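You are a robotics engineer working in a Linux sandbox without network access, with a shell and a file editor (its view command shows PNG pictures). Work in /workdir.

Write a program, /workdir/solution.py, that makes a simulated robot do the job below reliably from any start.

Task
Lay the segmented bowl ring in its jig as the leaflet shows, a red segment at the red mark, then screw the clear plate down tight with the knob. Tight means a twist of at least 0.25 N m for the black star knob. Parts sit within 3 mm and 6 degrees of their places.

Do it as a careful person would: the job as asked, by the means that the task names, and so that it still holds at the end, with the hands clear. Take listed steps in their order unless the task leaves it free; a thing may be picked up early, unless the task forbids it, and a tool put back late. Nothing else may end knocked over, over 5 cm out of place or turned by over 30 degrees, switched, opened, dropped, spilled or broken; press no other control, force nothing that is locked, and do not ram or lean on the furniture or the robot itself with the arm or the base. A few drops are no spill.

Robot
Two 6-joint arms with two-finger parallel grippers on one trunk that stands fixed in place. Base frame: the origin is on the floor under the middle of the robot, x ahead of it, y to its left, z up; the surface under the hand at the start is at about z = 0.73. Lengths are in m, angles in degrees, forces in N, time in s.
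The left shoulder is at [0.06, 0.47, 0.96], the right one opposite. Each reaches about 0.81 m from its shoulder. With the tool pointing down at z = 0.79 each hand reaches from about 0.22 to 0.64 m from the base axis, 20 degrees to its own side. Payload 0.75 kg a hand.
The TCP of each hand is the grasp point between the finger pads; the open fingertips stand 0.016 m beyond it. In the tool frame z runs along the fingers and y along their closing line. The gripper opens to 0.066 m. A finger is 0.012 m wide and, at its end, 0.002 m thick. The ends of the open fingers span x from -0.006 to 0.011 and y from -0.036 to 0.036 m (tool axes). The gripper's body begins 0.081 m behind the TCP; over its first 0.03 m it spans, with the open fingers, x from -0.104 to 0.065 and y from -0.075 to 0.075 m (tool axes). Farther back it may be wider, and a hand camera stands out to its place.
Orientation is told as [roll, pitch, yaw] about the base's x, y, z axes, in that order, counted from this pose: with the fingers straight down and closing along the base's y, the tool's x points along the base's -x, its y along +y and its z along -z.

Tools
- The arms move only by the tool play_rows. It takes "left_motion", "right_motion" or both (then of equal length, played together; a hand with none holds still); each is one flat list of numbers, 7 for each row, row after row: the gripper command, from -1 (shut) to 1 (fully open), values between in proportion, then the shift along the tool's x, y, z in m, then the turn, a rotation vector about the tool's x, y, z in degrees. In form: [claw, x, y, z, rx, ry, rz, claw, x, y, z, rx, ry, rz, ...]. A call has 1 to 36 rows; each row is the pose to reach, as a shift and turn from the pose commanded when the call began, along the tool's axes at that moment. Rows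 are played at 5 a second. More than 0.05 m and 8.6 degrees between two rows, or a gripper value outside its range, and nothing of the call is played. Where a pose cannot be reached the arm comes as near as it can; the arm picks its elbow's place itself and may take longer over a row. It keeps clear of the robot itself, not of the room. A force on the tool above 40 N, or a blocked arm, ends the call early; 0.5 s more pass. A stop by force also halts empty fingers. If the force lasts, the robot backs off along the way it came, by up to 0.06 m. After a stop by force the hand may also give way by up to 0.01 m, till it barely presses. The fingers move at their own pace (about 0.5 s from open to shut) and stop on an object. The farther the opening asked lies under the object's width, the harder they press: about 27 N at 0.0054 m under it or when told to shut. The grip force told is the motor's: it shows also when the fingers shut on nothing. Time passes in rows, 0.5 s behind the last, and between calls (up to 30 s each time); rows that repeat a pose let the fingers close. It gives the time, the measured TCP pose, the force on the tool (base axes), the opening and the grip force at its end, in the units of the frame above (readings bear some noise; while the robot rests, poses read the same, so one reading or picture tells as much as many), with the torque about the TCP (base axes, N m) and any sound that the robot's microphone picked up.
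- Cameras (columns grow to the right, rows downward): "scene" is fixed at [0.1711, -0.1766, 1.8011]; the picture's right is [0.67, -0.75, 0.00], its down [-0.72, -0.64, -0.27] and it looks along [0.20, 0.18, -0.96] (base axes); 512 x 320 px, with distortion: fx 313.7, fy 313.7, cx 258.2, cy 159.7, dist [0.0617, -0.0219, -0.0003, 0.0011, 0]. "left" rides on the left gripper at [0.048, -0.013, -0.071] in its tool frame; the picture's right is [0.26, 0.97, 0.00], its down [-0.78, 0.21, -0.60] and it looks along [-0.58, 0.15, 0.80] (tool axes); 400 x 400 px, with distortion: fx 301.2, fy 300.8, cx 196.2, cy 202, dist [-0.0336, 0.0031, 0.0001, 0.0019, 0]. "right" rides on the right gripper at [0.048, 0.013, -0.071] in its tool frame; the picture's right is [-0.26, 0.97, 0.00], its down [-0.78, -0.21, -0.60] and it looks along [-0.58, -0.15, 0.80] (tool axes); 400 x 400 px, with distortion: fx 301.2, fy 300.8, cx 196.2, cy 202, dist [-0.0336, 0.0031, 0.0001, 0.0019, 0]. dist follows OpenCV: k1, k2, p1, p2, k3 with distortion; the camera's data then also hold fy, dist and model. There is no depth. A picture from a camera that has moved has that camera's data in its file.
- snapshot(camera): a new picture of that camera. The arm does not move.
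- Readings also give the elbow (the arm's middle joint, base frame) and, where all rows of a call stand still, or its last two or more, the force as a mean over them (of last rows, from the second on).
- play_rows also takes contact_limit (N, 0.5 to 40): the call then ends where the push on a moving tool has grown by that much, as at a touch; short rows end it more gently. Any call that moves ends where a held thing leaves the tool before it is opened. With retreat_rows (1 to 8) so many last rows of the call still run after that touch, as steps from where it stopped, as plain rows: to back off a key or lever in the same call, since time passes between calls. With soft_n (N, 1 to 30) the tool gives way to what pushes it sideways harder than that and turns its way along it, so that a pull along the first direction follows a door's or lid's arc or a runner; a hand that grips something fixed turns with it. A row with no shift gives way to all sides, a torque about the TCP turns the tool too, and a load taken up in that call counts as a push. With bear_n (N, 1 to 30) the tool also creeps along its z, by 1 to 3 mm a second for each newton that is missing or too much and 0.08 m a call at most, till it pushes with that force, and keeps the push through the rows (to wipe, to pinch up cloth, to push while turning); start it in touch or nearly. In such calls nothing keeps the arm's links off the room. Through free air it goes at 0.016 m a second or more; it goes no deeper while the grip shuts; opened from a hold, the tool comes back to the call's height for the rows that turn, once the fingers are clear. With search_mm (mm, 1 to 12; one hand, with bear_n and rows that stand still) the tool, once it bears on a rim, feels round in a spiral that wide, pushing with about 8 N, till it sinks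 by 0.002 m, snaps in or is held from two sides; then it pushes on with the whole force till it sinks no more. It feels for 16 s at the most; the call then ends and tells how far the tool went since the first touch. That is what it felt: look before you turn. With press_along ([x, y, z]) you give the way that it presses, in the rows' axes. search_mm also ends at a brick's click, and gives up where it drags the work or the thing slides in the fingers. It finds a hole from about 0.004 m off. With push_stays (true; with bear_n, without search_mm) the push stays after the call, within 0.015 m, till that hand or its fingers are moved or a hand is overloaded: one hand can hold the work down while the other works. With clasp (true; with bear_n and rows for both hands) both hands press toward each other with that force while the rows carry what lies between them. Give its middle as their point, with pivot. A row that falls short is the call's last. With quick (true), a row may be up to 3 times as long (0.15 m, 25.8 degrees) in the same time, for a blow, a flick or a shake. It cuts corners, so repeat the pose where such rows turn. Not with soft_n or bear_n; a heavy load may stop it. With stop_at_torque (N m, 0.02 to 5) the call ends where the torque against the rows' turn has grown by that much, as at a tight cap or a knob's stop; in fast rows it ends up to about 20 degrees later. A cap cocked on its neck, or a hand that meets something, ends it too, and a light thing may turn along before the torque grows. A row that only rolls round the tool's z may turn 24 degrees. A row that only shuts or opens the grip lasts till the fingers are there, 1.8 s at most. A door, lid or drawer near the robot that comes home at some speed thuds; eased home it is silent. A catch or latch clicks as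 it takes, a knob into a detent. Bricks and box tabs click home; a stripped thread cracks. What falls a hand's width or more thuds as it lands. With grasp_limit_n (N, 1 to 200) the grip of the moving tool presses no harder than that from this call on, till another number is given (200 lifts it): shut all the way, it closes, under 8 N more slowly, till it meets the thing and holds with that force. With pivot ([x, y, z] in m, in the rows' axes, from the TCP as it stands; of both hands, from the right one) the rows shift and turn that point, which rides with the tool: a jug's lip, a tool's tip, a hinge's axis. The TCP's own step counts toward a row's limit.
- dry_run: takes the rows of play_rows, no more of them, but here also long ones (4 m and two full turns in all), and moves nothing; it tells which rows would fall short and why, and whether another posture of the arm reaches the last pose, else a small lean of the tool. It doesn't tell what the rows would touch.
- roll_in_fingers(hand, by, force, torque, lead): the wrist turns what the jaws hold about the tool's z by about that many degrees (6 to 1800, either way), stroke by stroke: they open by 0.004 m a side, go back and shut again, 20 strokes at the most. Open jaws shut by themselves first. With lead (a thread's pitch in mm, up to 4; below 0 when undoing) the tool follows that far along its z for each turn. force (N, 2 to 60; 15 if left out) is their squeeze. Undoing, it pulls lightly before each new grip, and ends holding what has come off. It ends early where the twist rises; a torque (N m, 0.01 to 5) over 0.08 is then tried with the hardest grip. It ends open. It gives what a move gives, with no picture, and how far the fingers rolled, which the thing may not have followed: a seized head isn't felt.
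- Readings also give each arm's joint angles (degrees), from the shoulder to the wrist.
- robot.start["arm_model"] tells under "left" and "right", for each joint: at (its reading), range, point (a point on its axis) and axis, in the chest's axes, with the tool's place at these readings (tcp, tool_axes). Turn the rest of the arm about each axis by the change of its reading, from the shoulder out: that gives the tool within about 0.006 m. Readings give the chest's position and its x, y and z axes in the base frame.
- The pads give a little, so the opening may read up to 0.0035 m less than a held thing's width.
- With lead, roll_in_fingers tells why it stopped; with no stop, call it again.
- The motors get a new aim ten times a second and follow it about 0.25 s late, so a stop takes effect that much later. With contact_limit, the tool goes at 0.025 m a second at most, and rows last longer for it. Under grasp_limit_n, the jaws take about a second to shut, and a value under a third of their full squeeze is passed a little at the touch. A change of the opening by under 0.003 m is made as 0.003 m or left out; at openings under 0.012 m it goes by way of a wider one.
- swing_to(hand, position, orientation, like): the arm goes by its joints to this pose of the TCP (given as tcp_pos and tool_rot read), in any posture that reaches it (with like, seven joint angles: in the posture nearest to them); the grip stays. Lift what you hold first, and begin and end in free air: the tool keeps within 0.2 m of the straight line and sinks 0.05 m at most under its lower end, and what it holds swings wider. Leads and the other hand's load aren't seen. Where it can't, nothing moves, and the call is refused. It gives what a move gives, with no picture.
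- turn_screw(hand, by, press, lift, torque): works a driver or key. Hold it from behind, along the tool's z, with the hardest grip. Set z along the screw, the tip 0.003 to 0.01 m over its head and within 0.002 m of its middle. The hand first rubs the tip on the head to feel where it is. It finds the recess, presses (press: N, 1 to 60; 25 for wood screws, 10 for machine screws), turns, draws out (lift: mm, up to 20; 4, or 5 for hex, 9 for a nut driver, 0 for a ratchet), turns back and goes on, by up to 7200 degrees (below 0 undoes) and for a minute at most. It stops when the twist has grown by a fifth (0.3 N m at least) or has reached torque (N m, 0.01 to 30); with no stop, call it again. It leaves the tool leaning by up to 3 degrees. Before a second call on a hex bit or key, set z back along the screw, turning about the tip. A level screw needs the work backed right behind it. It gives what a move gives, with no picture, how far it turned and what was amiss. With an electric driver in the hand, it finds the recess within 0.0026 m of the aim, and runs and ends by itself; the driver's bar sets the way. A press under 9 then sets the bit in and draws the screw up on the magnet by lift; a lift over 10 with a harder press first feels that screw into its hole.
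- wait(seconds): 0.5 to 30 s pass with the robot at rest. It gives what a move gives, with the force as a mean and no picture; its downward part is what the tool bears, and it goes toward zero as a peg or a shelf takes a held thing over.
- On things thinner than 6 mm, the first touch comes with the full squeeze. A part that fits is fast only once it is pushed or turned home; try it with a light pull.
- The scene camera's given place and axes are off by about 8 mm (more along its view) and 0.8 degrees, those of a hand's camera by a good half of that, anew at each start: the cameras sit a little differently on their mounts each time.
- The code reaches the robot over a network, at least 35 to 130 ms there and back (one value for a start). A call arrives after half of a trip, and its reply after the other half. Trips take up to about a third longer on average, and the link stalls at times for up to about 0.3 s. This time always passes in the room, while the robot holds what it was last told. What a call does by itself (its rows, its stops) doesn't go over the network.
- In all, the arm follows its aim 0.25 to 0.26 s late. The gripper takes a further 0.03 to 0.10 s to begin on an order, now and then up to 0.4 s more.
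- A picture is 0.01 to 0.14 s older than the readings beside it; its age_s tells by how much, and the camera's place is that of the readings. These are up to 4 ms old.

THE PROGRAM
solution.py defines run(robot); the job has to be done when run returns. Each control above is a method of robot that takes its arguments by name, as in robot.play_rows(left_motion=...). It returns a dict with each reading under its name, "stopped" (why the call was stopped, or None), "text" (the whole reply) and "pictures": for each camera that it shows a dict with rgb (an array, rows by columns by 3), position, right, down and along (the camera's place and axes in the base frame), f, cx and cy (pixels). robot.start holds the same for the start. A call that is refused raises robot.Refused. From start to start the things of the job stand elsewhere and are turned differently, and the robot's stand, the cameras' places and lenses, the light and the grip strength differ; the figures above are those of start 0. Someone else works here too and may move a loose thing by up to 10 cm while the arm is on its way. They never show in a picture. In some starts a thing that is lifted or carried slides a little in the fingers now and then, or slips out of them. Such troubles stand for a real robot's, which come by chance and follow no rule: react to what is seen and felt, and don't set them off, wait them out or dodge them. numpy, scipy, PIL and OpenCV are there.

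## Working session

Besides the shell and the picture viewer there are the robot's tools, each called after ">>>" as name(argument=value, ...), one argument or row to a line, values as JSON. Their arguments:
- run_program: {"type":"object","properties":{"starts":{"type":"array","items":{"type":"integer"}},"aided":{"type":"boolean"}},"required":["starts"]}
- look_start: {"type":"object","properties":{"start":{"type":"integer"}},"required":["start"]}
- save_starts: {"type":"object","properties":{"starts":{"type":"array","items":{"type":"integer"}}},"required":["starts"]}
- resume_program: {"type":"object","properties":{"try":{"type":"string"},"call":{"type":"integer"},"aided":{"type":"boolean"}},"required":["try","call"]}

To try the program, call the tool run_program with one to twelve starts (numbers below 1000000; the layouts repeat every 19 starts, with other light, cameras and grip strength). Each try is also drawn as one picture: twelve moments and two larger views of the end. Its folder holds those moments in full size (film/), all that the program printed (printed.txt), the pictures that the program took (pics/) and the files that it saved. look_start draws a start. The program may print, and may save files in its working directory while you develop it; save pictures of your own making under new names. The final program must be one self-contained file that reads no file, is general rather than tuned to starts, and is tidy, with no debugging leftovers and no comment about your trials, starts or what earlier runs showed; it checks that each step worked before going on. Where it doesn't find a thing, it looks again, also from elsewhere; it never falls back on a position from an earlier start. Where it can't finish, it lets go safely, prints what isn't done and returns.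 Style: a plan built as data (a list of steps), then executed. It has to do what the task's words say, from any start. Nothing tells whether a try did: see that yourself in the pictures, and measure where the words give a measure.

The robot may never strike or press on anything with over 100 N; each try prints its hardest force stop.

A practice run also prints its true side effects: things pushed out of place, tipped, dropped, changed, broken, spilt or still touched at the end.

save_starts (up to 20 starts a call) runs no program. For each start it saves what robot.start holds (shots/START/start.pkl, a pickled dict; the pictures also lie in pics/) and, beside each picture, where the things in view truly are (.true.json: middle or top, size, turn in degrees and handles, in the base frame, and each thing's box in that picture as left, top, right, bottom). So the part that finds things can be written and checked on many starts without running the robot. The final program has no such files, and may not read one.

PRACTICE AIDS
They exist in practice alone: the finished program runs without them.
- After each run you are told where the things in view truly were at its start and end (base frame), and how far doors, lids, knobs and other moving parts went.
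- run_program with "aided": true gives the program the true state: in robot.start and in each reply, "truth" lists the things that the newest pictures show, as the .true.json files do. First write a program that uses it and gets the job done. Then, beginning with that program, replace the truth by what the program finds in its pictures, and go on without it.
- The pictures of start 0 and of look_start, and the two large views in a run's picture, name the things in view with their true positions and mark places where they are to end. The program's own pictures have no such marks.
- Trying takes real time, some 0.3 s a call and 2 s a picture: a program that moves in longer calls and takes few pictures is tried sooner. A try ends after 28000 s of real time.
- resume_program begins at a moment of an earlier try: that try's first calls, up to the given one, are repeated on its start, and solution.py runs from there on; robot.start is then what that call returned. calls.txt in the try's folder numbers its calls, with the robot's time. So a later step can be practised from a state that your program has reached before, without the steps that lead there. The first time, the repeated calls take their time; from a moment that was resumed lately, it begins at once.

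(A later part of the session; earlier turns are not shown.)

View /workdir/dev/a.png

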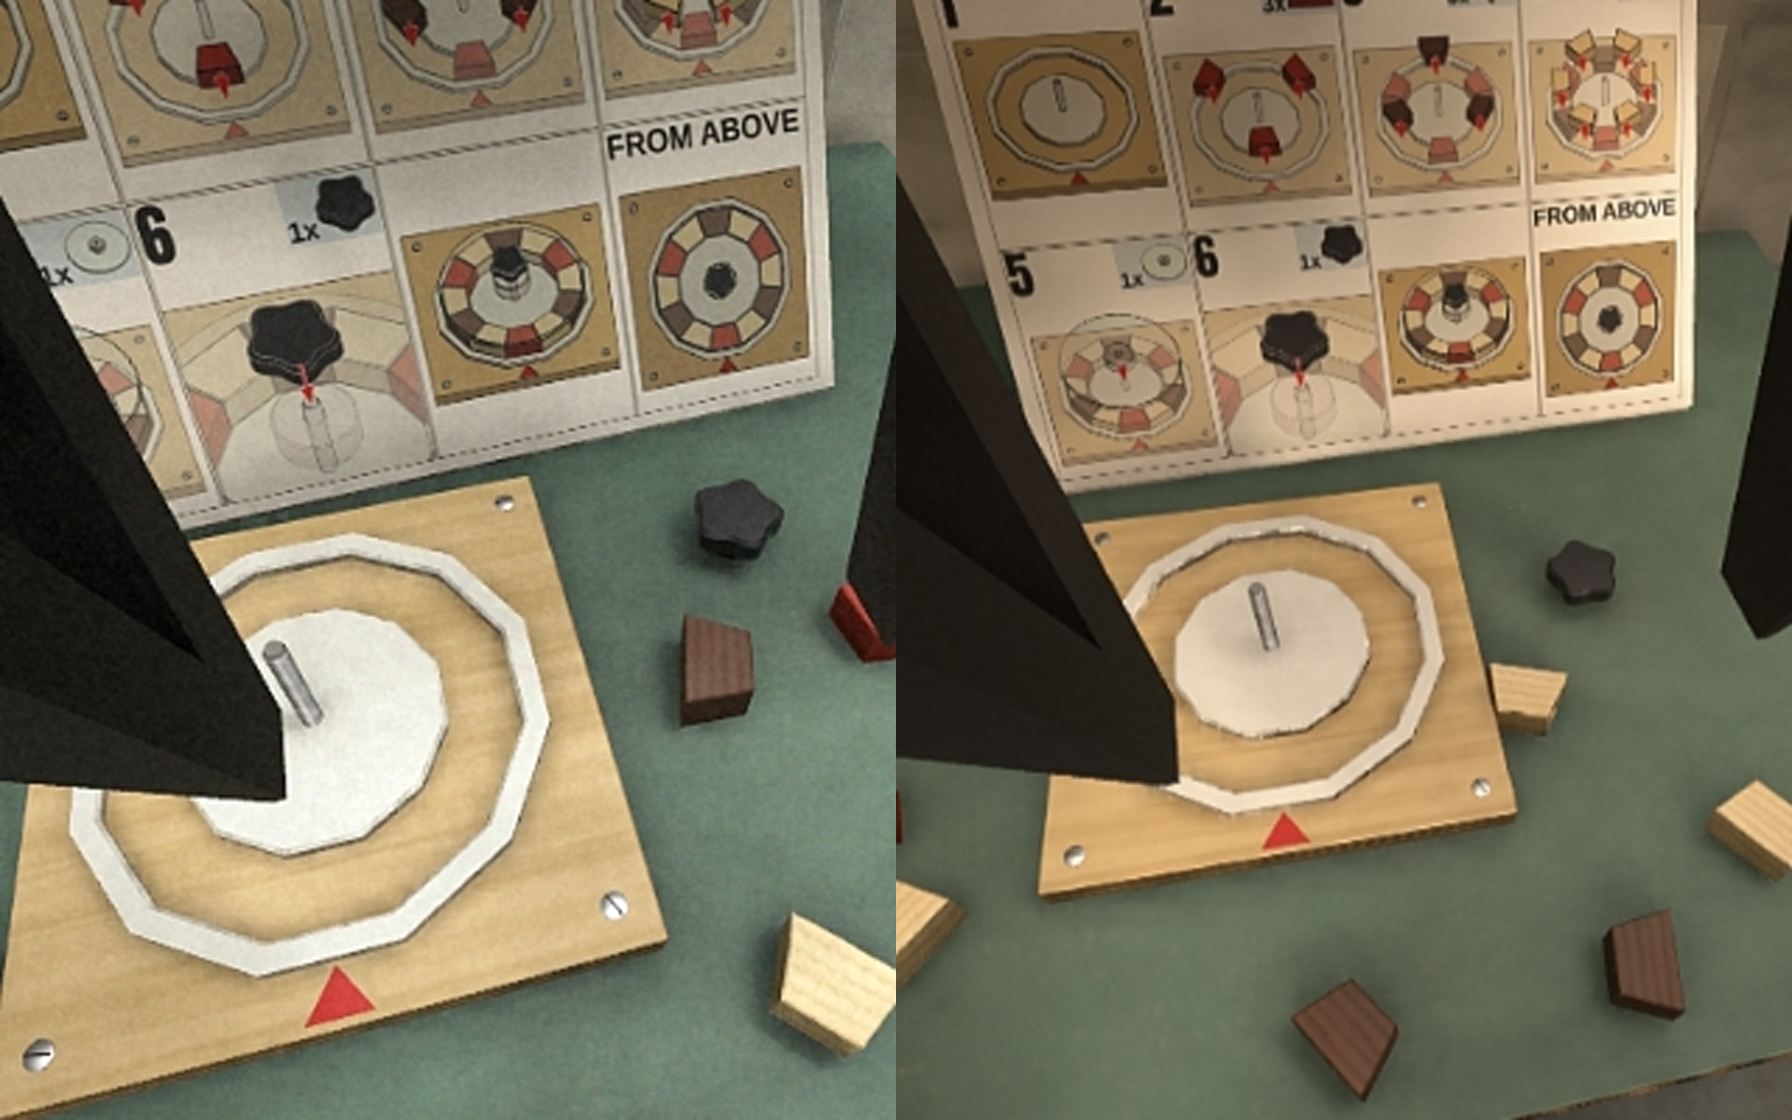

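```bash
cd /workdir; cat > solution.py <<'E'
import numpy as np, pickle, time
def run(robot):
    print([a for a in dir(robot) if not a.startswith('_')])
    log=[]
    def pr(rows,**k):
        t=time.time()
        r=robot.play_rows(right_motion=[float(x) for row in rows for x in row],**k)
        print(rows[-1],'->',r['t'],r['right_tcp_pos'],r['right_tool_rot'],r['right_joint angles'],r['right_contact_force'],r['right_grip_width'],r['stopped'],list(r['pictures']),round(time.time()-t,2))
        log.append((rows,r))
        return r
    r=pr([[1,0,0,0,0,0,0]])
    print(r['text']); print(r.keys())
    r=pr([[1,-0.01*i,0,0.02*i,0,0,0] for i in range(1,6)])
    r=pr([[1,0,0,0,0,0,0]]*3)
    for i in range(6): r=pr([[1,0.001,0,0,0,0,0]])
    for i in range(8): r=pr([[1,-0.001,0,0,0,0,0]])
    for i in range(6): r=pr([[1,0,0.002,0,0,0,0]])
    for i in range(8): r=pr([[1,0,-0.002,0,0,0,0]])
    for i in range(6): r=pr([[1,0,0,0.002,0,0,0]])
    for i in range(8): r=pr([[1,0,0,-0.002,0,0,0]])
    for i in range(4): r=pr([[1,0,0,0,0,0,1]])
    for i in range(6): r=pr([[1,0,0,0,0,0,-1]])
    for g in (1,0.5,0,-0.5,-1):
        r=pr([[g,0,0,0,0,0,0]])
        s=robot.snapshot(camera='right'); log.append(('snap',s))
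    print(s['text'])
    r=robot.dry_run(right_motion=[1,0,0,0.1,0,0,170]); print(r['text']); print(r.keys())
    r=robot.wait(seconds=1); print(r['text'])
    pickle.dump(log,open('log.pkl','wb'))
E
```

```text
(no output)
```

>>> run_program(
  starts=[0],
  aided=true,
)

```text
start 0: the program ran to its end; ended at 53 s after 67 calls; force stops 0; side effects: none; picture: runs/003_start0/film.png
truly, at the start (base frame, m): red segment middle [0.413, 0.228, 0.741], turned -36.0 degrees; pale segment middle [0.433, -0.177, 0.741], turned 179.0 degrees; dark segment middle [0.324, 0.092, 0.741], turned 24.0 degrees; pale segment middle [0.441, -0.25, 0.741], turned -165.0 degrees; red segment middle [0.431, -0.435, 0.741], turned -10.0 degrees; pale segment middle [0.365, 0.332, 0.741], turned -177.0 degrees; dark segment middle [0.312, -0.184, 0.741], turned -118.0 degrees; pale segment middle [0.326, 0.237, 0.741], turned -116.0 degrees; red segment middle [0.394, -0.32, 0.741], turned -87.0 degrees; pale segment middle [0.484, 0.345, 0.741], turned 109.0 degrees; dark segment middle [0.512, -0.364, 0.741], turned 144.0 degrees; pale segment middle [0.336, 0.017, 0.741], turned 8.0 degrees; clear press plate middle [0.532, 0.201, 0.742], turned -93.0 degrees; black star knob middle [0.55, -0.235, 0.742], turned -43.0 degrees; dark wooden button middle [0.365, 0.53, 0.749], turned -90.0 degrees; brass cap nut middle [0.365, 0.575, 0.758], turned -90.0 degrees
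truly, at the end (base frame, m): red segment middle [0.413, 0.228, 0.741], turned -36.0 degrees; pale segment middle [0.433, -0.177, 0.741], turned 179.0 degrees; dark segment middle [0.324, 0.092, 0.741], turned 24.0 degrees; pale segment middle [0.441, -0.25, 0.741], turned -165.0 degrees; red segment middle [0.431, -0.435, 0.741], turned -10.0 degrees; pale segment middle [0.365, 0.332, 0.741], turned -177.0 degrees; dark segment middle [0.312, -0.184, 0.741], turned -118.0 degrees; pale segment middle [0.326, 0.237, 0.741], turned -116.0 degrees; red segment middle [0.394, -0.32, 0.741], turned -87.0 degrees; pale segment middle [0.484, 0.345, 0.741], turned 109.0 degrees; dark segment middle [0.512, -0.364, 0.741], turned 144.0 degrees; pale segment middle [0.336, 0.017, 0.741], turned 8.0 degrees; clear press plate middle [0.532, 0.201, 0.742], turned -93.0 degrees; black star knob middle [0.55, -0.235, 0.742], turned -43.0 degrees; ring leaflet middle [0.734, -0.05, 0.863], turned -90.0 degrees; dark wooden button middle [0.365, 0.53, 0.749], turned -90.0 degrees
, 1.1, -2.1] [47.7, 29.6, 0.0, 70.0, -0.1, 82.4, 49.8] [1.9, 2.6, -0.5] 0.0659 None [] 0.42
[1, 0, 0, 0, 0, 0, -1] -> 43.3 [0.3892, -0.1083, 0.9424] [-1.5, 1.2, -1.2] [47.7, 29.6, 0.0, 69.9, -0.1, 82.4, 48.8] [-2.2, -0.8, -3.3] 0.0659 None [] 0.38
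[1, 0, 0, 0, 0, 0, -1] -> 44.1 [0.389, -0.1084, 0.9427] [-1.5, 1.3, -0.2] [47.7, 29.6, 0.0, 69.9, 0.0, 82.5, 47.9] [-0.3, -0.8, -2.3] 0.0659 None [] 0.37
[1, 0, 0, 0, 0, 0, -1] -> 44.9 [0.3892, -0.1082, 0.9429] [-1.4, 1.3, 0.7] [47.7, 29.5, 0.0, 69.9, 0.0, 82.5, 46.9] [-0.5, -0.3, -1.2] 0.0659 None [] 0.38
[1, 0, 0, 0, 0, 0, -1] -> 45.7 [0.3892, -0.1081, 0.9432] [-1.3, 1.3, 1.7] [47.7, 29.5, 0.0, 69.8, 0.1, 82.5, 45.9] [-0.3, 0.0, -2.4] 0.0659 None [] 0.52
[1, 0, 0, 0, 0, 0, 0] -> 46.5 [0.3894, -0.1086, 0.9436] [-1.4, 1.2, 1.9] [47.7, 29.5, 0.0, 69.8, -0.1, 82.6, 45.8] [-0.4, -1.0, -2.4] 0.0659 None [] 0.4
[0.5, 0, 0, 0, 0, 0, 0] -> 47.7 [0.3894, -0.1084, 0.944] [-1.3, 1.2, 1.8] [47.7, 29.5, 0.0, 69.8, 0.0, 82.6, 45.8] [0.0, 1.0, -0.4] 0.05 None [] 0.47
[0, 0, 0, 0, 0, 0, 0] -> 48.6 [0.3894, -0.1081, 0.9444] [-1.2, 1.3, 1.8] [47.7, 29.5, 0.0, 69.7, 0.1, 82.6, 45.8] [0.1, 2.0, -1.1] 0.0331 None [] 0.37
[-0.5, 0, 0, 0, 0, 0, 0] -> 49.7 [0.3899, -0.1084, 0.9447] [-1.3, 1.1, 1.8] [47.7, 29.4, 0.0, 69.7, -0.1, 82.6, 45.8] [0.0, 0.9, -2.2] 0.016 None [] 0.51
[-1, 0, 0, 0, 0, 0, 0] -> 50.8 [0.3899, -0.108, 0.9448] [-1.3, 1.1, 1.8] [47.7, 29.4, 0.0, 69.7, 0.0, 82.6, 45.8] [1.0, 1.5, 0.2] 0.0 None [] 0.48
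taken
right hand would fall short: row 1 (row 1: joint 6 at its end (1 is at the shoulder); short by 0.023 m and 40.0 degrees; another posture of the arm reaches the last pose)
dict_keys(['stopped', 'text', 'right hand would fall short', 'truth', 'pictures'])
t: 52.6
left_tcp_pos: [0.3715, 0.2516, 0.993]
left_tool_rot: [0.2, 0.8, 0.0]
left_contact_force: [-0.2, -0.7, -0.7]
left_mean force: [-0.13, -0.13, -0.02]
left_wrist_torque: [-0.01, 0.01, -0.01]
left_grip_width: 0.0659
left_gripper_force: 0.1
left_joint angles: [34.9, 5.7, 0.0, 95.8, 0.3, 79.3, 34.8]
left_elbow: [0.1331, 0.4188, 1.253]
right_tcp_pos: [0.3901, -0.108, 0.9451]
right_tool_rot: [-1.2, 1.1, 1.8]
right_contact_force: [1.7, 1.5, -1.4]
right_mean force: [1.43, 2.0, -0.44]
right_wrist_torque: [-0.11, 0.05, -0.01]
right_grip_width: 0.0
right_gripper_force: 21.5
right_joint angles: [47.7, 29.4, 0.0, 69.7, 0.0, 82.6, 45.8]
right_elbow: [0.1939, -0.3229, 1.1921]
chest position: [-0.0, -0.0, 0.9598]
chest axes: [[1.0, 0.0, 0.0], [0.0, 1.0, 0.0], [0.0, 0.0, 1.0]]
```

```bash
cd /workdir; cat > dev/explib.py <<'E'
import numpy as np, pickle, time
from scipy.spatial.transform import Rotation as Rot
DOWN=np.diag([-1.,1,-1])
def rpy(r): return Rot.from_euler('xyz',r,degrees=True).as_matrix()@DOWN
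LOG=[]
class A:
    def __init__(s,robot,name):
        s.robot=robot; s.n=name; s.p=np.array(robot.start[name+'_tcp_pos']); s.R=rpy([0,0,0]); s.g=1; s.yaw=0; s.r=robot.start
    def rows(s,poses,**k):
        for i in range(0,len(poses),36):
            flat=[]
            for g,p,R in poses[i:i+36]:
                flat+=[g,*(s.R.T@(p-s.p)),*Rot.from_matrix(s.R.T@R).as_rotvec(degrees=True)]
            s.r=s.robot.play_rows(**{s.n+'_motion':[float(x) for x in flat]},**k)
            s.p,s.R,s.g=p,R,g
            LOG.append(dict(kind='move',arm=s.n,p=p,R=R,g=g,r=s.r,rows=poses[i:i+36]))
            if s.r['stopped']: print('stopped',s.r['stopped'])
        return s.r
    def go(s,p,yaw,g=None,tilt=(0,0),v=0.03,hold=0,**k):
        p=np.array(p,float); g=s.g if g is None else g
        t0=getattr(s,'tilt',np.zeros(2)); t1=np.array(tilt,float)
        n=int(max(1,np.ceil(np.linalg.norm(p-s.p)/v),np.ceil((abs(yaw-s.yaw)+np.linalg.norm(t1-t0))/8)))
        poses=[]
        for i in range(1,n+1):
            a=i/n; t=t0+(t1-t0)*a
            poses.append((g,s.p+(p-s.p)*a,Rot.from_rotvec([t[0],t[1],0],degrees=True).as_matrix()@rpy([0,0,s.yaw+(yaw-s.yaw)*a])))
        s.yaw=yaw; s.tilt=t1
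        return s.rows(poses+[poses[-1]]*hold,**k)
    def snap(s,tag=''):
        r=s.robot.snapshot(camera=s.n)
        LOG.append(dict(kind='snap',arm=s.n,pic=r['pictures'][s.n],r=s.r,tag=tag,p=s.p,R=s.R,truth=r.get('truth'),keys=list(r.keys())))
def save(robot):
    pickle.dump(dict(start=robot.start,log=LOG),open('log.pkl','wb'))
def things(robot):
    t=robot.start['truth']
    return t
E
cat > dev/e2.py <<'E'
def run(robot):
    L,R=A(robot,'left'),A(robot,'right')
    J=np.array([0.47,-0.05,0])
    try:
        L.go([0.35,0.40,0.98],0)
        for arm,sg in ((R,1),(L,-1)):
            for yaw in (0,45,90,135,180,-45,-90):
                y=sg*yaw
                d=np.array([np.cos(np.radians(y)),np.sin(np.radians(y)),0])
                arm.go(J-0.06*d+[0,0,0.90],y,hold=1); arm.snap('jig')
                arm.go(J-0.03*d+[0,0,0.83],y,hold=1); arm.snap('jig')
                arm.go(J-0.03*d+[0,0,0.90],y)
            arm.go([0.35,-0.40*sg,0.98],0)
        L.go([0.49,0.2,0.86],0,hold=1); L.snap('plate')
        L.go([0.51,0.2,0.80],0,hold=1); L.snap('plate')
        L.go([0.46,0.2,0.80],0,hold=1); L.snap('plate')
        R.go([0.52,-0.235,0.86],0,hold=1); R.snap('knob')
        R.go([0.54,-0.235,0.79],0,hold=1); R.snap('knob')
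        R.go([0.48,-0.235,0.79],0,hold=1); R.snap('knob')
    finally:
        save(robot)
E
cat dev/explib.py dev/e2.py > solution.py
```

```text
(no output)
```

>>> run_program(
  starts=[0],
  aided=true,
)

```text
start 0: the program ran to its end; ended at 75 s after 85 calls; force stops 0; side effects: none; picture: runs/004_start0/film.png
truly, at the start (base frame, m): red segment middle [0.413, 0.228, 0.741], turned -36.0 degrees; pale segment middle [0.433, -0.177, 0.741], turned 179.0 degrees; dark segment middle [0.324, 0.092, 0.741], turned 24.0 degrees; pale segment middle [0.441, -0.25, 0.741], turned -165.0 degrees; red segment middle [0.431, -0.435, 0.741], turned -10.0 degrees; pale segment middle [0.365, 0.332, 0.741], turned -177.0 degrees; dark segment middle [0.312, -0.184, 0.741], turned -118.0 degrees; pale segment middle [0.326, 0.237, 0.741], turned -116.0 degrees; red segment middle [0.394, -0.32, 0.741], turned -87.0 degrees; pale segment middle [0.484, 0.345, 0.741], turned 109.0 degrees; dark segment middle [0.512, -0.364, 0.741], turned 144.0 degrees; pale segment middle [0.336, 0.017, 0.741], turned 8.0 degrees; clear press plate middle [0.532, 0.201, 0.742], turned -93.0 degrees; black star knob middle [0.55, -0.235, 0.742], turned -43.0 degrees; dark wooden button middle [0.365, 0.53, 0.749], turned -90.0 degrees; brass cap nut middle [0.365, 0.575, 0.758], turned -90.0 degrees
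truly, at the end (base frame, m): red segment middle [0.413, 0.228, 0.741], turned -36.0 degrees; pale segment middle [0.433, -0.177, 0.741], turned 179.0 degrees; dark segment middle [0.324, 0.092, 0.741], turned 24.0 degrees; pale segment middle [0.441, -0.25, 0.741], turned -165.0 degrees; red segment middle [0.431, -0.435, 0.741], turned -10.0 degrees; pale segment middle [0.365, 0.332, 0.741], turned -177.0 degrees; dark segment middle [0.312, -0.184, 0.741], turned -118.0 degrees; pale segment middle [0.326, 0.237, 0.741], turned -116.0 degrees; red segment middle [0.394, -0.32, 0.741], turned -87.0 degrees; pale segment middle [0.484, 0.345, 0.741], turned 109.0 degrees; dark segment middle [0.512, -0.364, 0.741], turned 144.0 degrees; pale segment middle [0.336, 0.017, 0.741], turned 8.0 degrees; clear press plate middle [0.532, 0.201, 0.742], turned -93.0 degrees; black star knob middle [0.55, -0.235, 0.742], turned -43.0 degrees; ring leaflet middle [0.734, -0.05, 0.863], turned -90.0 degrees; timber offcut middle [0.7, 0.02, 1.285], turned -88.0 degrees
```

```bash
cd /workdir; cat > dev/sheet.py <<'E'
import pickle,cv2,numpy as np,sys
def sheet(ims,cols,out,scale=1):
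    ims=[cv2.resize(i,None,fx=scale,fy=scale,interpolation=cv2.INTER_CUBIC if scale>1 else cv2.INTER_AREA) for i in ims]
    h=max(i.shape[0] for i in ims); w=max(i.shape[1] for i in ims)
    ims=[cv2.copyMakeBorder(i,0,h-i.shape[0],0,w-i.shape[1],cv2.BORDER_CONSTANT) for i in ims]
    while len(ims)%cols: ims.append(np.zeros_like(ims[0]))
    cv2.imwrite(out,np.vstack([np.hstack(ims[i:i+cols]) for i in range(0,len(ims),cols)])[:,:,::-1])
def label(im,t):
    im=np.ascontiguousarray(im).copy(); cv2.putText(im,str(t),(3,16),0,0.55,(255,255,0),1,cv2.LINE_AA); return im
E
cd dev; python3 - <<'E'
from sheet import *
d=pickle.load(open('../runs/004_start0/log.pkl','rb'))
S=[l for l in d['log'] if l['kind']=='snap']
print(len(S),S[0]['keys'])
sheet([label(S[i]['pic']['rgb'],i) for i in (0,1,4,5,9,12,14,15,19,28,29,30,31,32,33,27)],4,'a.png')
for l in S[:14:3]+S[28:]:
    print(np.round((np.array(l['r'][l['arm']+'_tcp_pos'])-l['p'])*1000,1),l['r'][l['arm']+'_tool_rot'],l['pic']['age_s'])
print(S[0]['truth'] if not isinstance(S[0]['truth'],list) else S[0]['truth'][:2])
E
```

```text
34 ['stopped', 'text', 'taken', 'truth', 'pictures']
[-2.3 -0.2  4.6] [-0.5, 0.3, -0.1] 0.051
[-1.8 -1.4  4.1] [-0.1, 0.6, 44.7] 0.053
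[-1.9  0.9  3.1] [0.1, 0.0, 135.0] 0.052
[-32.9  -5.3 -18. ] [2.0, -0.1, 137.3] 0.04
[-51.9 -61.4 -74.3] [0.7, 2.2, 69.4] 0.045
[ -89.2 -144.6  168. ] [1.2, 1.3, -8.3] 0.017
[-109.  -144.9  225.1] [1.3, 1.4, -8.3] 0.04
[-106.4 -135.   230.4] [0.5, 0.5, -8.3] 0.031
[-84.9 234.5 -13.7] [-0.2, -0.3, 72.9] 0.05
[-105.2  235.1   42.7] [0.0, 0.0, 72.9] 0.03
[-68.7 177.4  21.4] [0.6, 1.6, 72.7] 0.026
[{'name': 'red segment', 'centre': [0.413, 0.228, 0.741], 'size': [0.04, 0.026, 0.022], 'yaw': -36.0, 'tilt': 0, 'foot_top_z': [0.73, 0.752]}, {'name': 'pale segment', 'centre': [0.433, -0.177, 0.741], 'size': [0.04, 0.026, 0.022], 'yaw': 179.0, 'tilt': 0, 'foot_top_z': [0.73, 0.752]}]
```

View /workdir/dev/a.png

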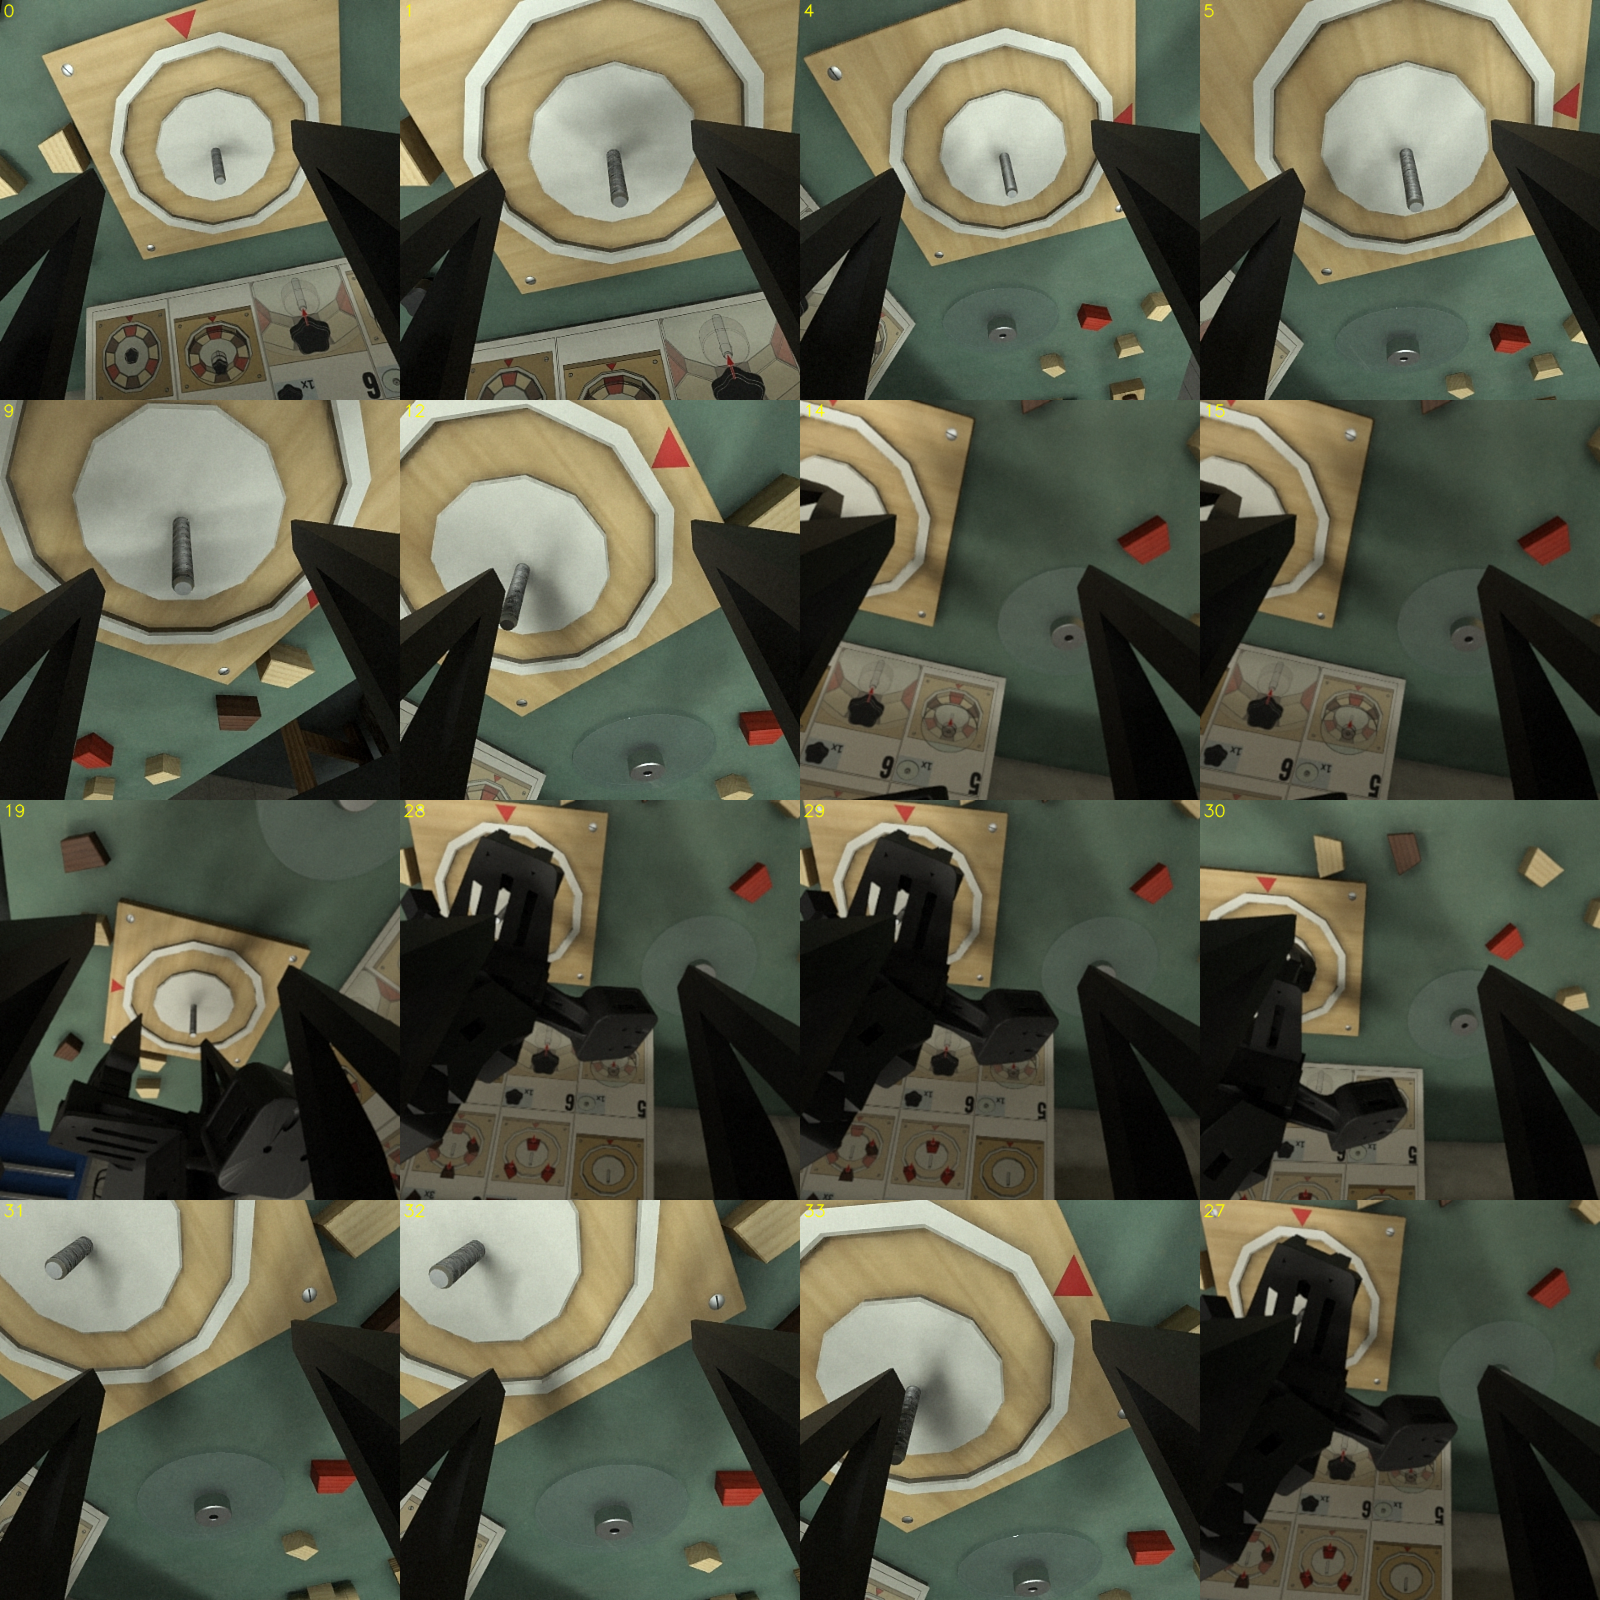

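```bash
cd /workdir/dev; python3 - <<'E'
from sheet import *
d=pickle.load(open('../runs/004_start0/log.pkl','rb'))
M=[l for l in d['log'] if l['kind']=='move']
base=set(M[0]['r'].keys())
for i,l in enumerate(M[:26]):
    r=l['r']; a=l['arm']
    ex={k:v for k,v in r.items() if k not in base and 'mean' not in k and 'allow' not in k}
    print(i,a,l['p'].round(3),r[a+'_tcp_pos'],r[a+'_tool_rot'],r[a+'_joint angles'],r.get(a+" joints allow a turn about the tool's z of"),ex)
print(M[17]['r']['text'][:600])
E
```

```text
0 left [0.35 0.4  0.98] [0.3508, 0.398, 0.9781] [0.1, 1.6, -0.2] [13.8, -7.8, 0.0, 114.8, 0.3, 74.6, 13.4] [180.0, -160.0] {}
1 right [ 0.41 -0.05  0.9 ] [0.4077, -0.0502, 0.9046] [-0.5, 0.3, -0.1] [50.4, 43.2, 0.0, 53.2, 0.0, 84.2, 50.5] [120.0, -220.0] {}
2 right [ 0.44 -0.05  0.83] [0.4368, -0.051, 0.8343] [-0.5, 0.3, -0.1] [48.1, 51.8, 0.0, 50.6, 0.0, 78.2, 48.1] [120.0, -220.0] {}
3 right [ 0.44 -0.05  0.9 ] [0.4369, -0.0524, 0.8774] [-2.0, 1.7, -0.1] [48.0, 51.8, 0.0, 42.3, 0.0, 88.6, 48.0] [120.0, -220.0] {}
4 right [ 0.428 -0.092  0.9  ] [0.4253, -0.0938, 0.884] [-0.1, 2.4, 44.7] [45.9, 40.5, 0.0, 62.2, 0.0, 79.8, 1.1] [170.0, -170.0] {}
5 right [ 0.449 -0.071  0.83 ] [0.447, -0.0726, 0.8341] [-0.1, 0.6, 44.7] [45.8, 49.5, 0.0, 55.1, 0.0, 76.1, 1.0] [170.0, -170.0] {}
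6 right [ 0.449 -0.071  0.9  ] [0.4455, -0.0736, 0.8783] [-0.1, 2.8, 44.7] [45.8, 48.7, 0.0, 48.0, 0.0, 86.0, 1.0] [170.0, -170.0] {}
7 right [ 0.47 -0.11  0.9 ] [0.4669, -0.1099, 0.8828] [1.7, 1.5, 89.9] [41.5, 45.2, 0.0, 53.8, 0.0, 83.2, -48.4] [220.0, -120.0] {}
8 right [ 0.47 -0.08  0.83] [0.4681, -0.0826, 0.8332] [0.4, 0.4, 90.0] [43.5, 51.6, 0.0, 51.2, 0.0, 77.7, -46.6] [220.0, -120.0] {}
9 right [ 0.47 -0.08  0.9 ] [0.4671, -0.0825, 0.876] [1.9, 1.8, 90.1] [43.6, 51.6, 0.0, 43.0, 0.0, 88.0, -46.5] [220.0, -120.0] {}
10 right [ 0.512 -0.092  0.9  ] [0.5105, -0.0915, 0.9031] [0.1, 0.0, 135.0] [40.0, 64.0, 0.0, 13.5, 0.0, 102.6, -95.0] [270.0, -80.0] {}
11 right [ 0.491 -0.071  0.83 ] [0.4879, -0.076, 0.8124] [2.3, -0.1, 135.1] [42.6, 61.6, 0.0, 35.8, 0.0, 84.9, -92.5] [260.0, -80.0] {}
12 right [ 0.491 -0.071  0.9  ] [0.4909, -0.0721, 0.8976] [0.5, 0.0, 135.2] [42.7, 61.5, 0.0, 19.5, 0.0, 99.5, -92.5] [260.0, -80.0] {}
13 right [ 0.53 -0.05  0.9 ] [0.491, -0.0721, 0.899] [0.4, 0.0, 137.0] [42.7, 61.5, 0.0, 19.2, 0.0, 99.6, -94.3] [270.0, -80.0] {'right hand out of reach, approached as far as the arm can': 'row 1 (row 1: the arm is stretched; short by 0.006 m and 5.0 degrees)'}
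14 right [ 0.5  -0.05  0.83] [0.4671, -0.0553, 0.812] [2.0, -0.1, 137.3] [45.5, 60.9, 0.0, 37.2, 0.0, 83.8, -91.8] [260.0, -80.0] {}
15 right [ 0.5  -0.05  0.9 ] [0.4692, -0.0523, 0.8867] [1.3, 0.0, 137.3] [45.6, 60.7, 0.0, 23.2, 0.0, 97.3, -91.7] [260.0, -80.0] {}
16 right [ 0.428 -0.008  0.9  ] [0.4656, -0.0454, 0.8934] [0.8, 0.6, 114.3] [46.4, 63.7, 0.0, 15.9, -0.3, 101.3, -68.0] [240.0, -100.0] {'right hand out of reach, approached as far as the arm can': 'row 4 (row 4: the arm is stretched; short by 0.004 m and 8.0 degrees)'}
17 right [ 0.449 -0.029  0.83 ] [0.4543, -0.0182, 0.8317] [0.3, 0.3, 114.2] [48.9, 69.8, 0.0, 15.8, -0.2, 94.9, -65.4] [240.0, -110.0] {}
18 right [ 0.449 -0.029  0.9  ] [0.4541, -0.0181, 0.8478] [-0.1, 0.1, 114.2] [48.9, 69.4, 0.0, 13.4, -0.2, 97.2, -65.4] [240.0, -110.0] {'right hand out of reach, approached as far as the arm can': 'row 1 (row 1: joint 2 at its end (1 is at the shoulder); short by 0.008 m and 0.0 degrees)'}
19 right [0.47 0.01 0.9 ] [0.4181, -0.0514, 0.8257] [0.7, 2.2, 69.4] [49.5, 50.6, 0.0, 54.7, -0.1, 77.1, -19.9] [190.0, -150.0] {}
20 right [ 0.47 -0.02  0.83] [0.4256, -0.0119, 0.7874] [0.0, -0.9, 70.1] [51.3, 60.8, 0.0, 42.2, 0.3, 76.2, -18.9] [190.0, -150.0] {}
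21 right [ 0.47 -0.02  0.9 ] [0.424, -0.0222, 0.8199] [1.0, 2.5, 69.7] [50.9, 59.7, 0.0, 38.0, 0.1, 85.0, -18.9] [190.0, -150.0] {}
22 right [ 0.35 -0.4   0.98] [0.4379, -0.0055, 0.8507] [0.0, -0.2, 72.6] [50.8, 67.3, 0.0, 17.1, 0.1, 95.5, -21.8] [190.0, -150.0] {'right hand out of reach, approached as far as the arm can': 'row 1 (row 1: the arm is stretched; short by 0.013 m and 3.0 degrees)'}
23 left [ 0.41 -0.05  0.9 ] [0.3912, 0.0914, 0.9254] [0.1, 0.5, -0.1] [48.7, 32.2, 0.0, 68.8, 0.4, 79.5, 48.5] [30.0, 0.0] {'left hand out of reach, approached as far as the arm can': 'row 12 (row 12: the arm would meet the other arm; short by 0.026 m and 0.0 degrees)'}
24 left [ 0.44 -0.05  0.83] [0.3912, 0.0915, 0.9234] [0.3, 0.7, -0.1] [48.7, 32.5, 0.0, 68.7, 0.3, 79.6, 48.5] [30.0, 0.0] {'left hand out of reach, approached as far as the arm can': 'row 1 (row 1: the arm would meet the other arm; short by 0.023 m and 0.0 degrees)'}
25 left [ 0.44 -0.05  0.9 ] [0.3933, 0.0896, 0.9788] [1.3, 1.5, -0.1] [48.7, 32.8, 0.0, 57.4, 0.3, 91.8, 48.5] [220.0, -120.0] {}
t: 27.7
left_tcp_pos: [0.3498, 0.3993, 0.9786]
left_tool_rot: [-0.1, 1.3, 0.0]
left_contact_force: [1.3, -0.2, -0.7]
left_wrist_torque: [0.06, 0.05, 0.0]
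left_grip_width: 0.0659
left_gripper_force: 0.1
left_joint angles: [13.5, -8.3, 0.0, 115.2, 0.4, 74.4, 13.3]
left_elbow: [0.0751, 0.466, 1.2648]
right_tcp_pos: [0.4543, -0.0182, 0.8317]
right_tool_rot: [0.3, 0.3, 114.2]
right_contact_force: [-2.7, -3.7, 1.3]
right_wrist_torque: [-0.08, 0.02, 0.01]
right_grip_width: 0.0659
right_gripper_force: 0.1
right_joint angles: [48.9, 69.8, 0.0, 15.8, -0.2, 94.9, -65.4]
right_elbow: [0.2581, -0.2419, 1.0
```

```bash
cd /workdir/dev; cat > geo.py <<'E'
import numpy as np, cv2
from scipy.spatial.transform import Rotation as Rot
class Cam:
    def __init__(s,pic):
        s.rgb=pic['rgb']; s.K=np.array([[pic['f'],0,pic['cx']],[0,pic.get('fy',pic['f']),pic['cy']],[0,0,1.]]); s.dist=np.array(pic.get('dist',[0]*5),float)
        R=np.array([pic['right'],pic['down'],pic['along']]).T; u,_,v=np.linalg.svd(R); s.R=u@v; s.p=np.array(pic['position'],float)
    def px(s,Xc):
        x=Xc[...,0]/Xc[...,2]; y=Xc[...,1]/Xc[...,2]; k1,k2,p1,p2,k3=s.dist; r2=np.minimum(x*x+y*y,2.0); d=1+r2*(k1+r2*(k2+r2*k3))
        return np.stack([(x*d+2*p1*x*y+p2*(r2+2*x*x))*s.K[0,0]+s.K[0,2],(y*d+p1*(r2+2*y*y)+2*p2*x*y)*s.K[1,1]+s.K[1,2]],-1)
    def proj(s,X): return s.px((np.asarray(X)-s.p)@s.R)
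    def rays(s,uv):
        n=cv2.undistortPoints(np.asarray(uv,float).reshape(-1,1,2),s.K,s.dist).reshape(-1,2)
        return np.c_[n,np.ones(len(n))]@s.R.T
    def plane(s,uv,z):
        d=s.rays(uv); return s.p+d*((z-s.p[2])/d[:,2])[:,None]
    def top(s,x0,x1,y0,y1,z,res):
        xs=np.arange(x1,x0,-res); ys=np.arange(y1,y0,-res)
        X,Y=np.meshgrid(xs,ys,indexing='ij'); P=np.stack([X,Y,np.full_like(X,z)],-1); Pc=(P-s.p)@s.R
        uv=s.px(Pc).astype(np.float32); uv[(Pc[...,2]<0.01)|((Pc[...,0]**2+Pc[...,1]**2)>1.6*Pc[...,2]**2)]=-10
        return cv2.remap(s.rgb,uv[...,0],uv[...,1],cv2.INTER_LINEAR)
E
python3 - <<'E'
from sheet import *; from geo import *
import json
ims=[]
for s in range(19):
    d=pickle.load(open(f'../shots/{s}/start.pkl','rb'))
    assert np.allclose(d['arm_model']['right']['point'][1],[0.06,-0.47,0],atol=2e-3)
    c=Cam(d['pictures']['right'])
    im=c.top(0.2,0.75,-0.3,0.25,0.745,0.55/320)
    X,Y=np.meshgrid(np.arange(0.75,0.2,-0.55/320),np.arange(0.25,-0.3,-0.55/320),indexing='ij')
    for sy in (-.47,.47):
        r=np.hypot(X-0.06,Y-sy)
        im[abs(r-0.595)<0.001]=(0,255,255)
        im[abs(r-0.695)<0.001]=(255,0,255)
    ims.append(label(im,s))
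sheet(ims,5,'a.png')
d=pickle.load(open('../runs/004_start0/log.pkl','rb'))
S=[l for l in d['log'] if l['kind']=='snap']
sheet([S[9]['pic']['rgb'],S[32]['pic']['rgb']],2,'b.png',2.2)
E
```

```text
(no output)
```

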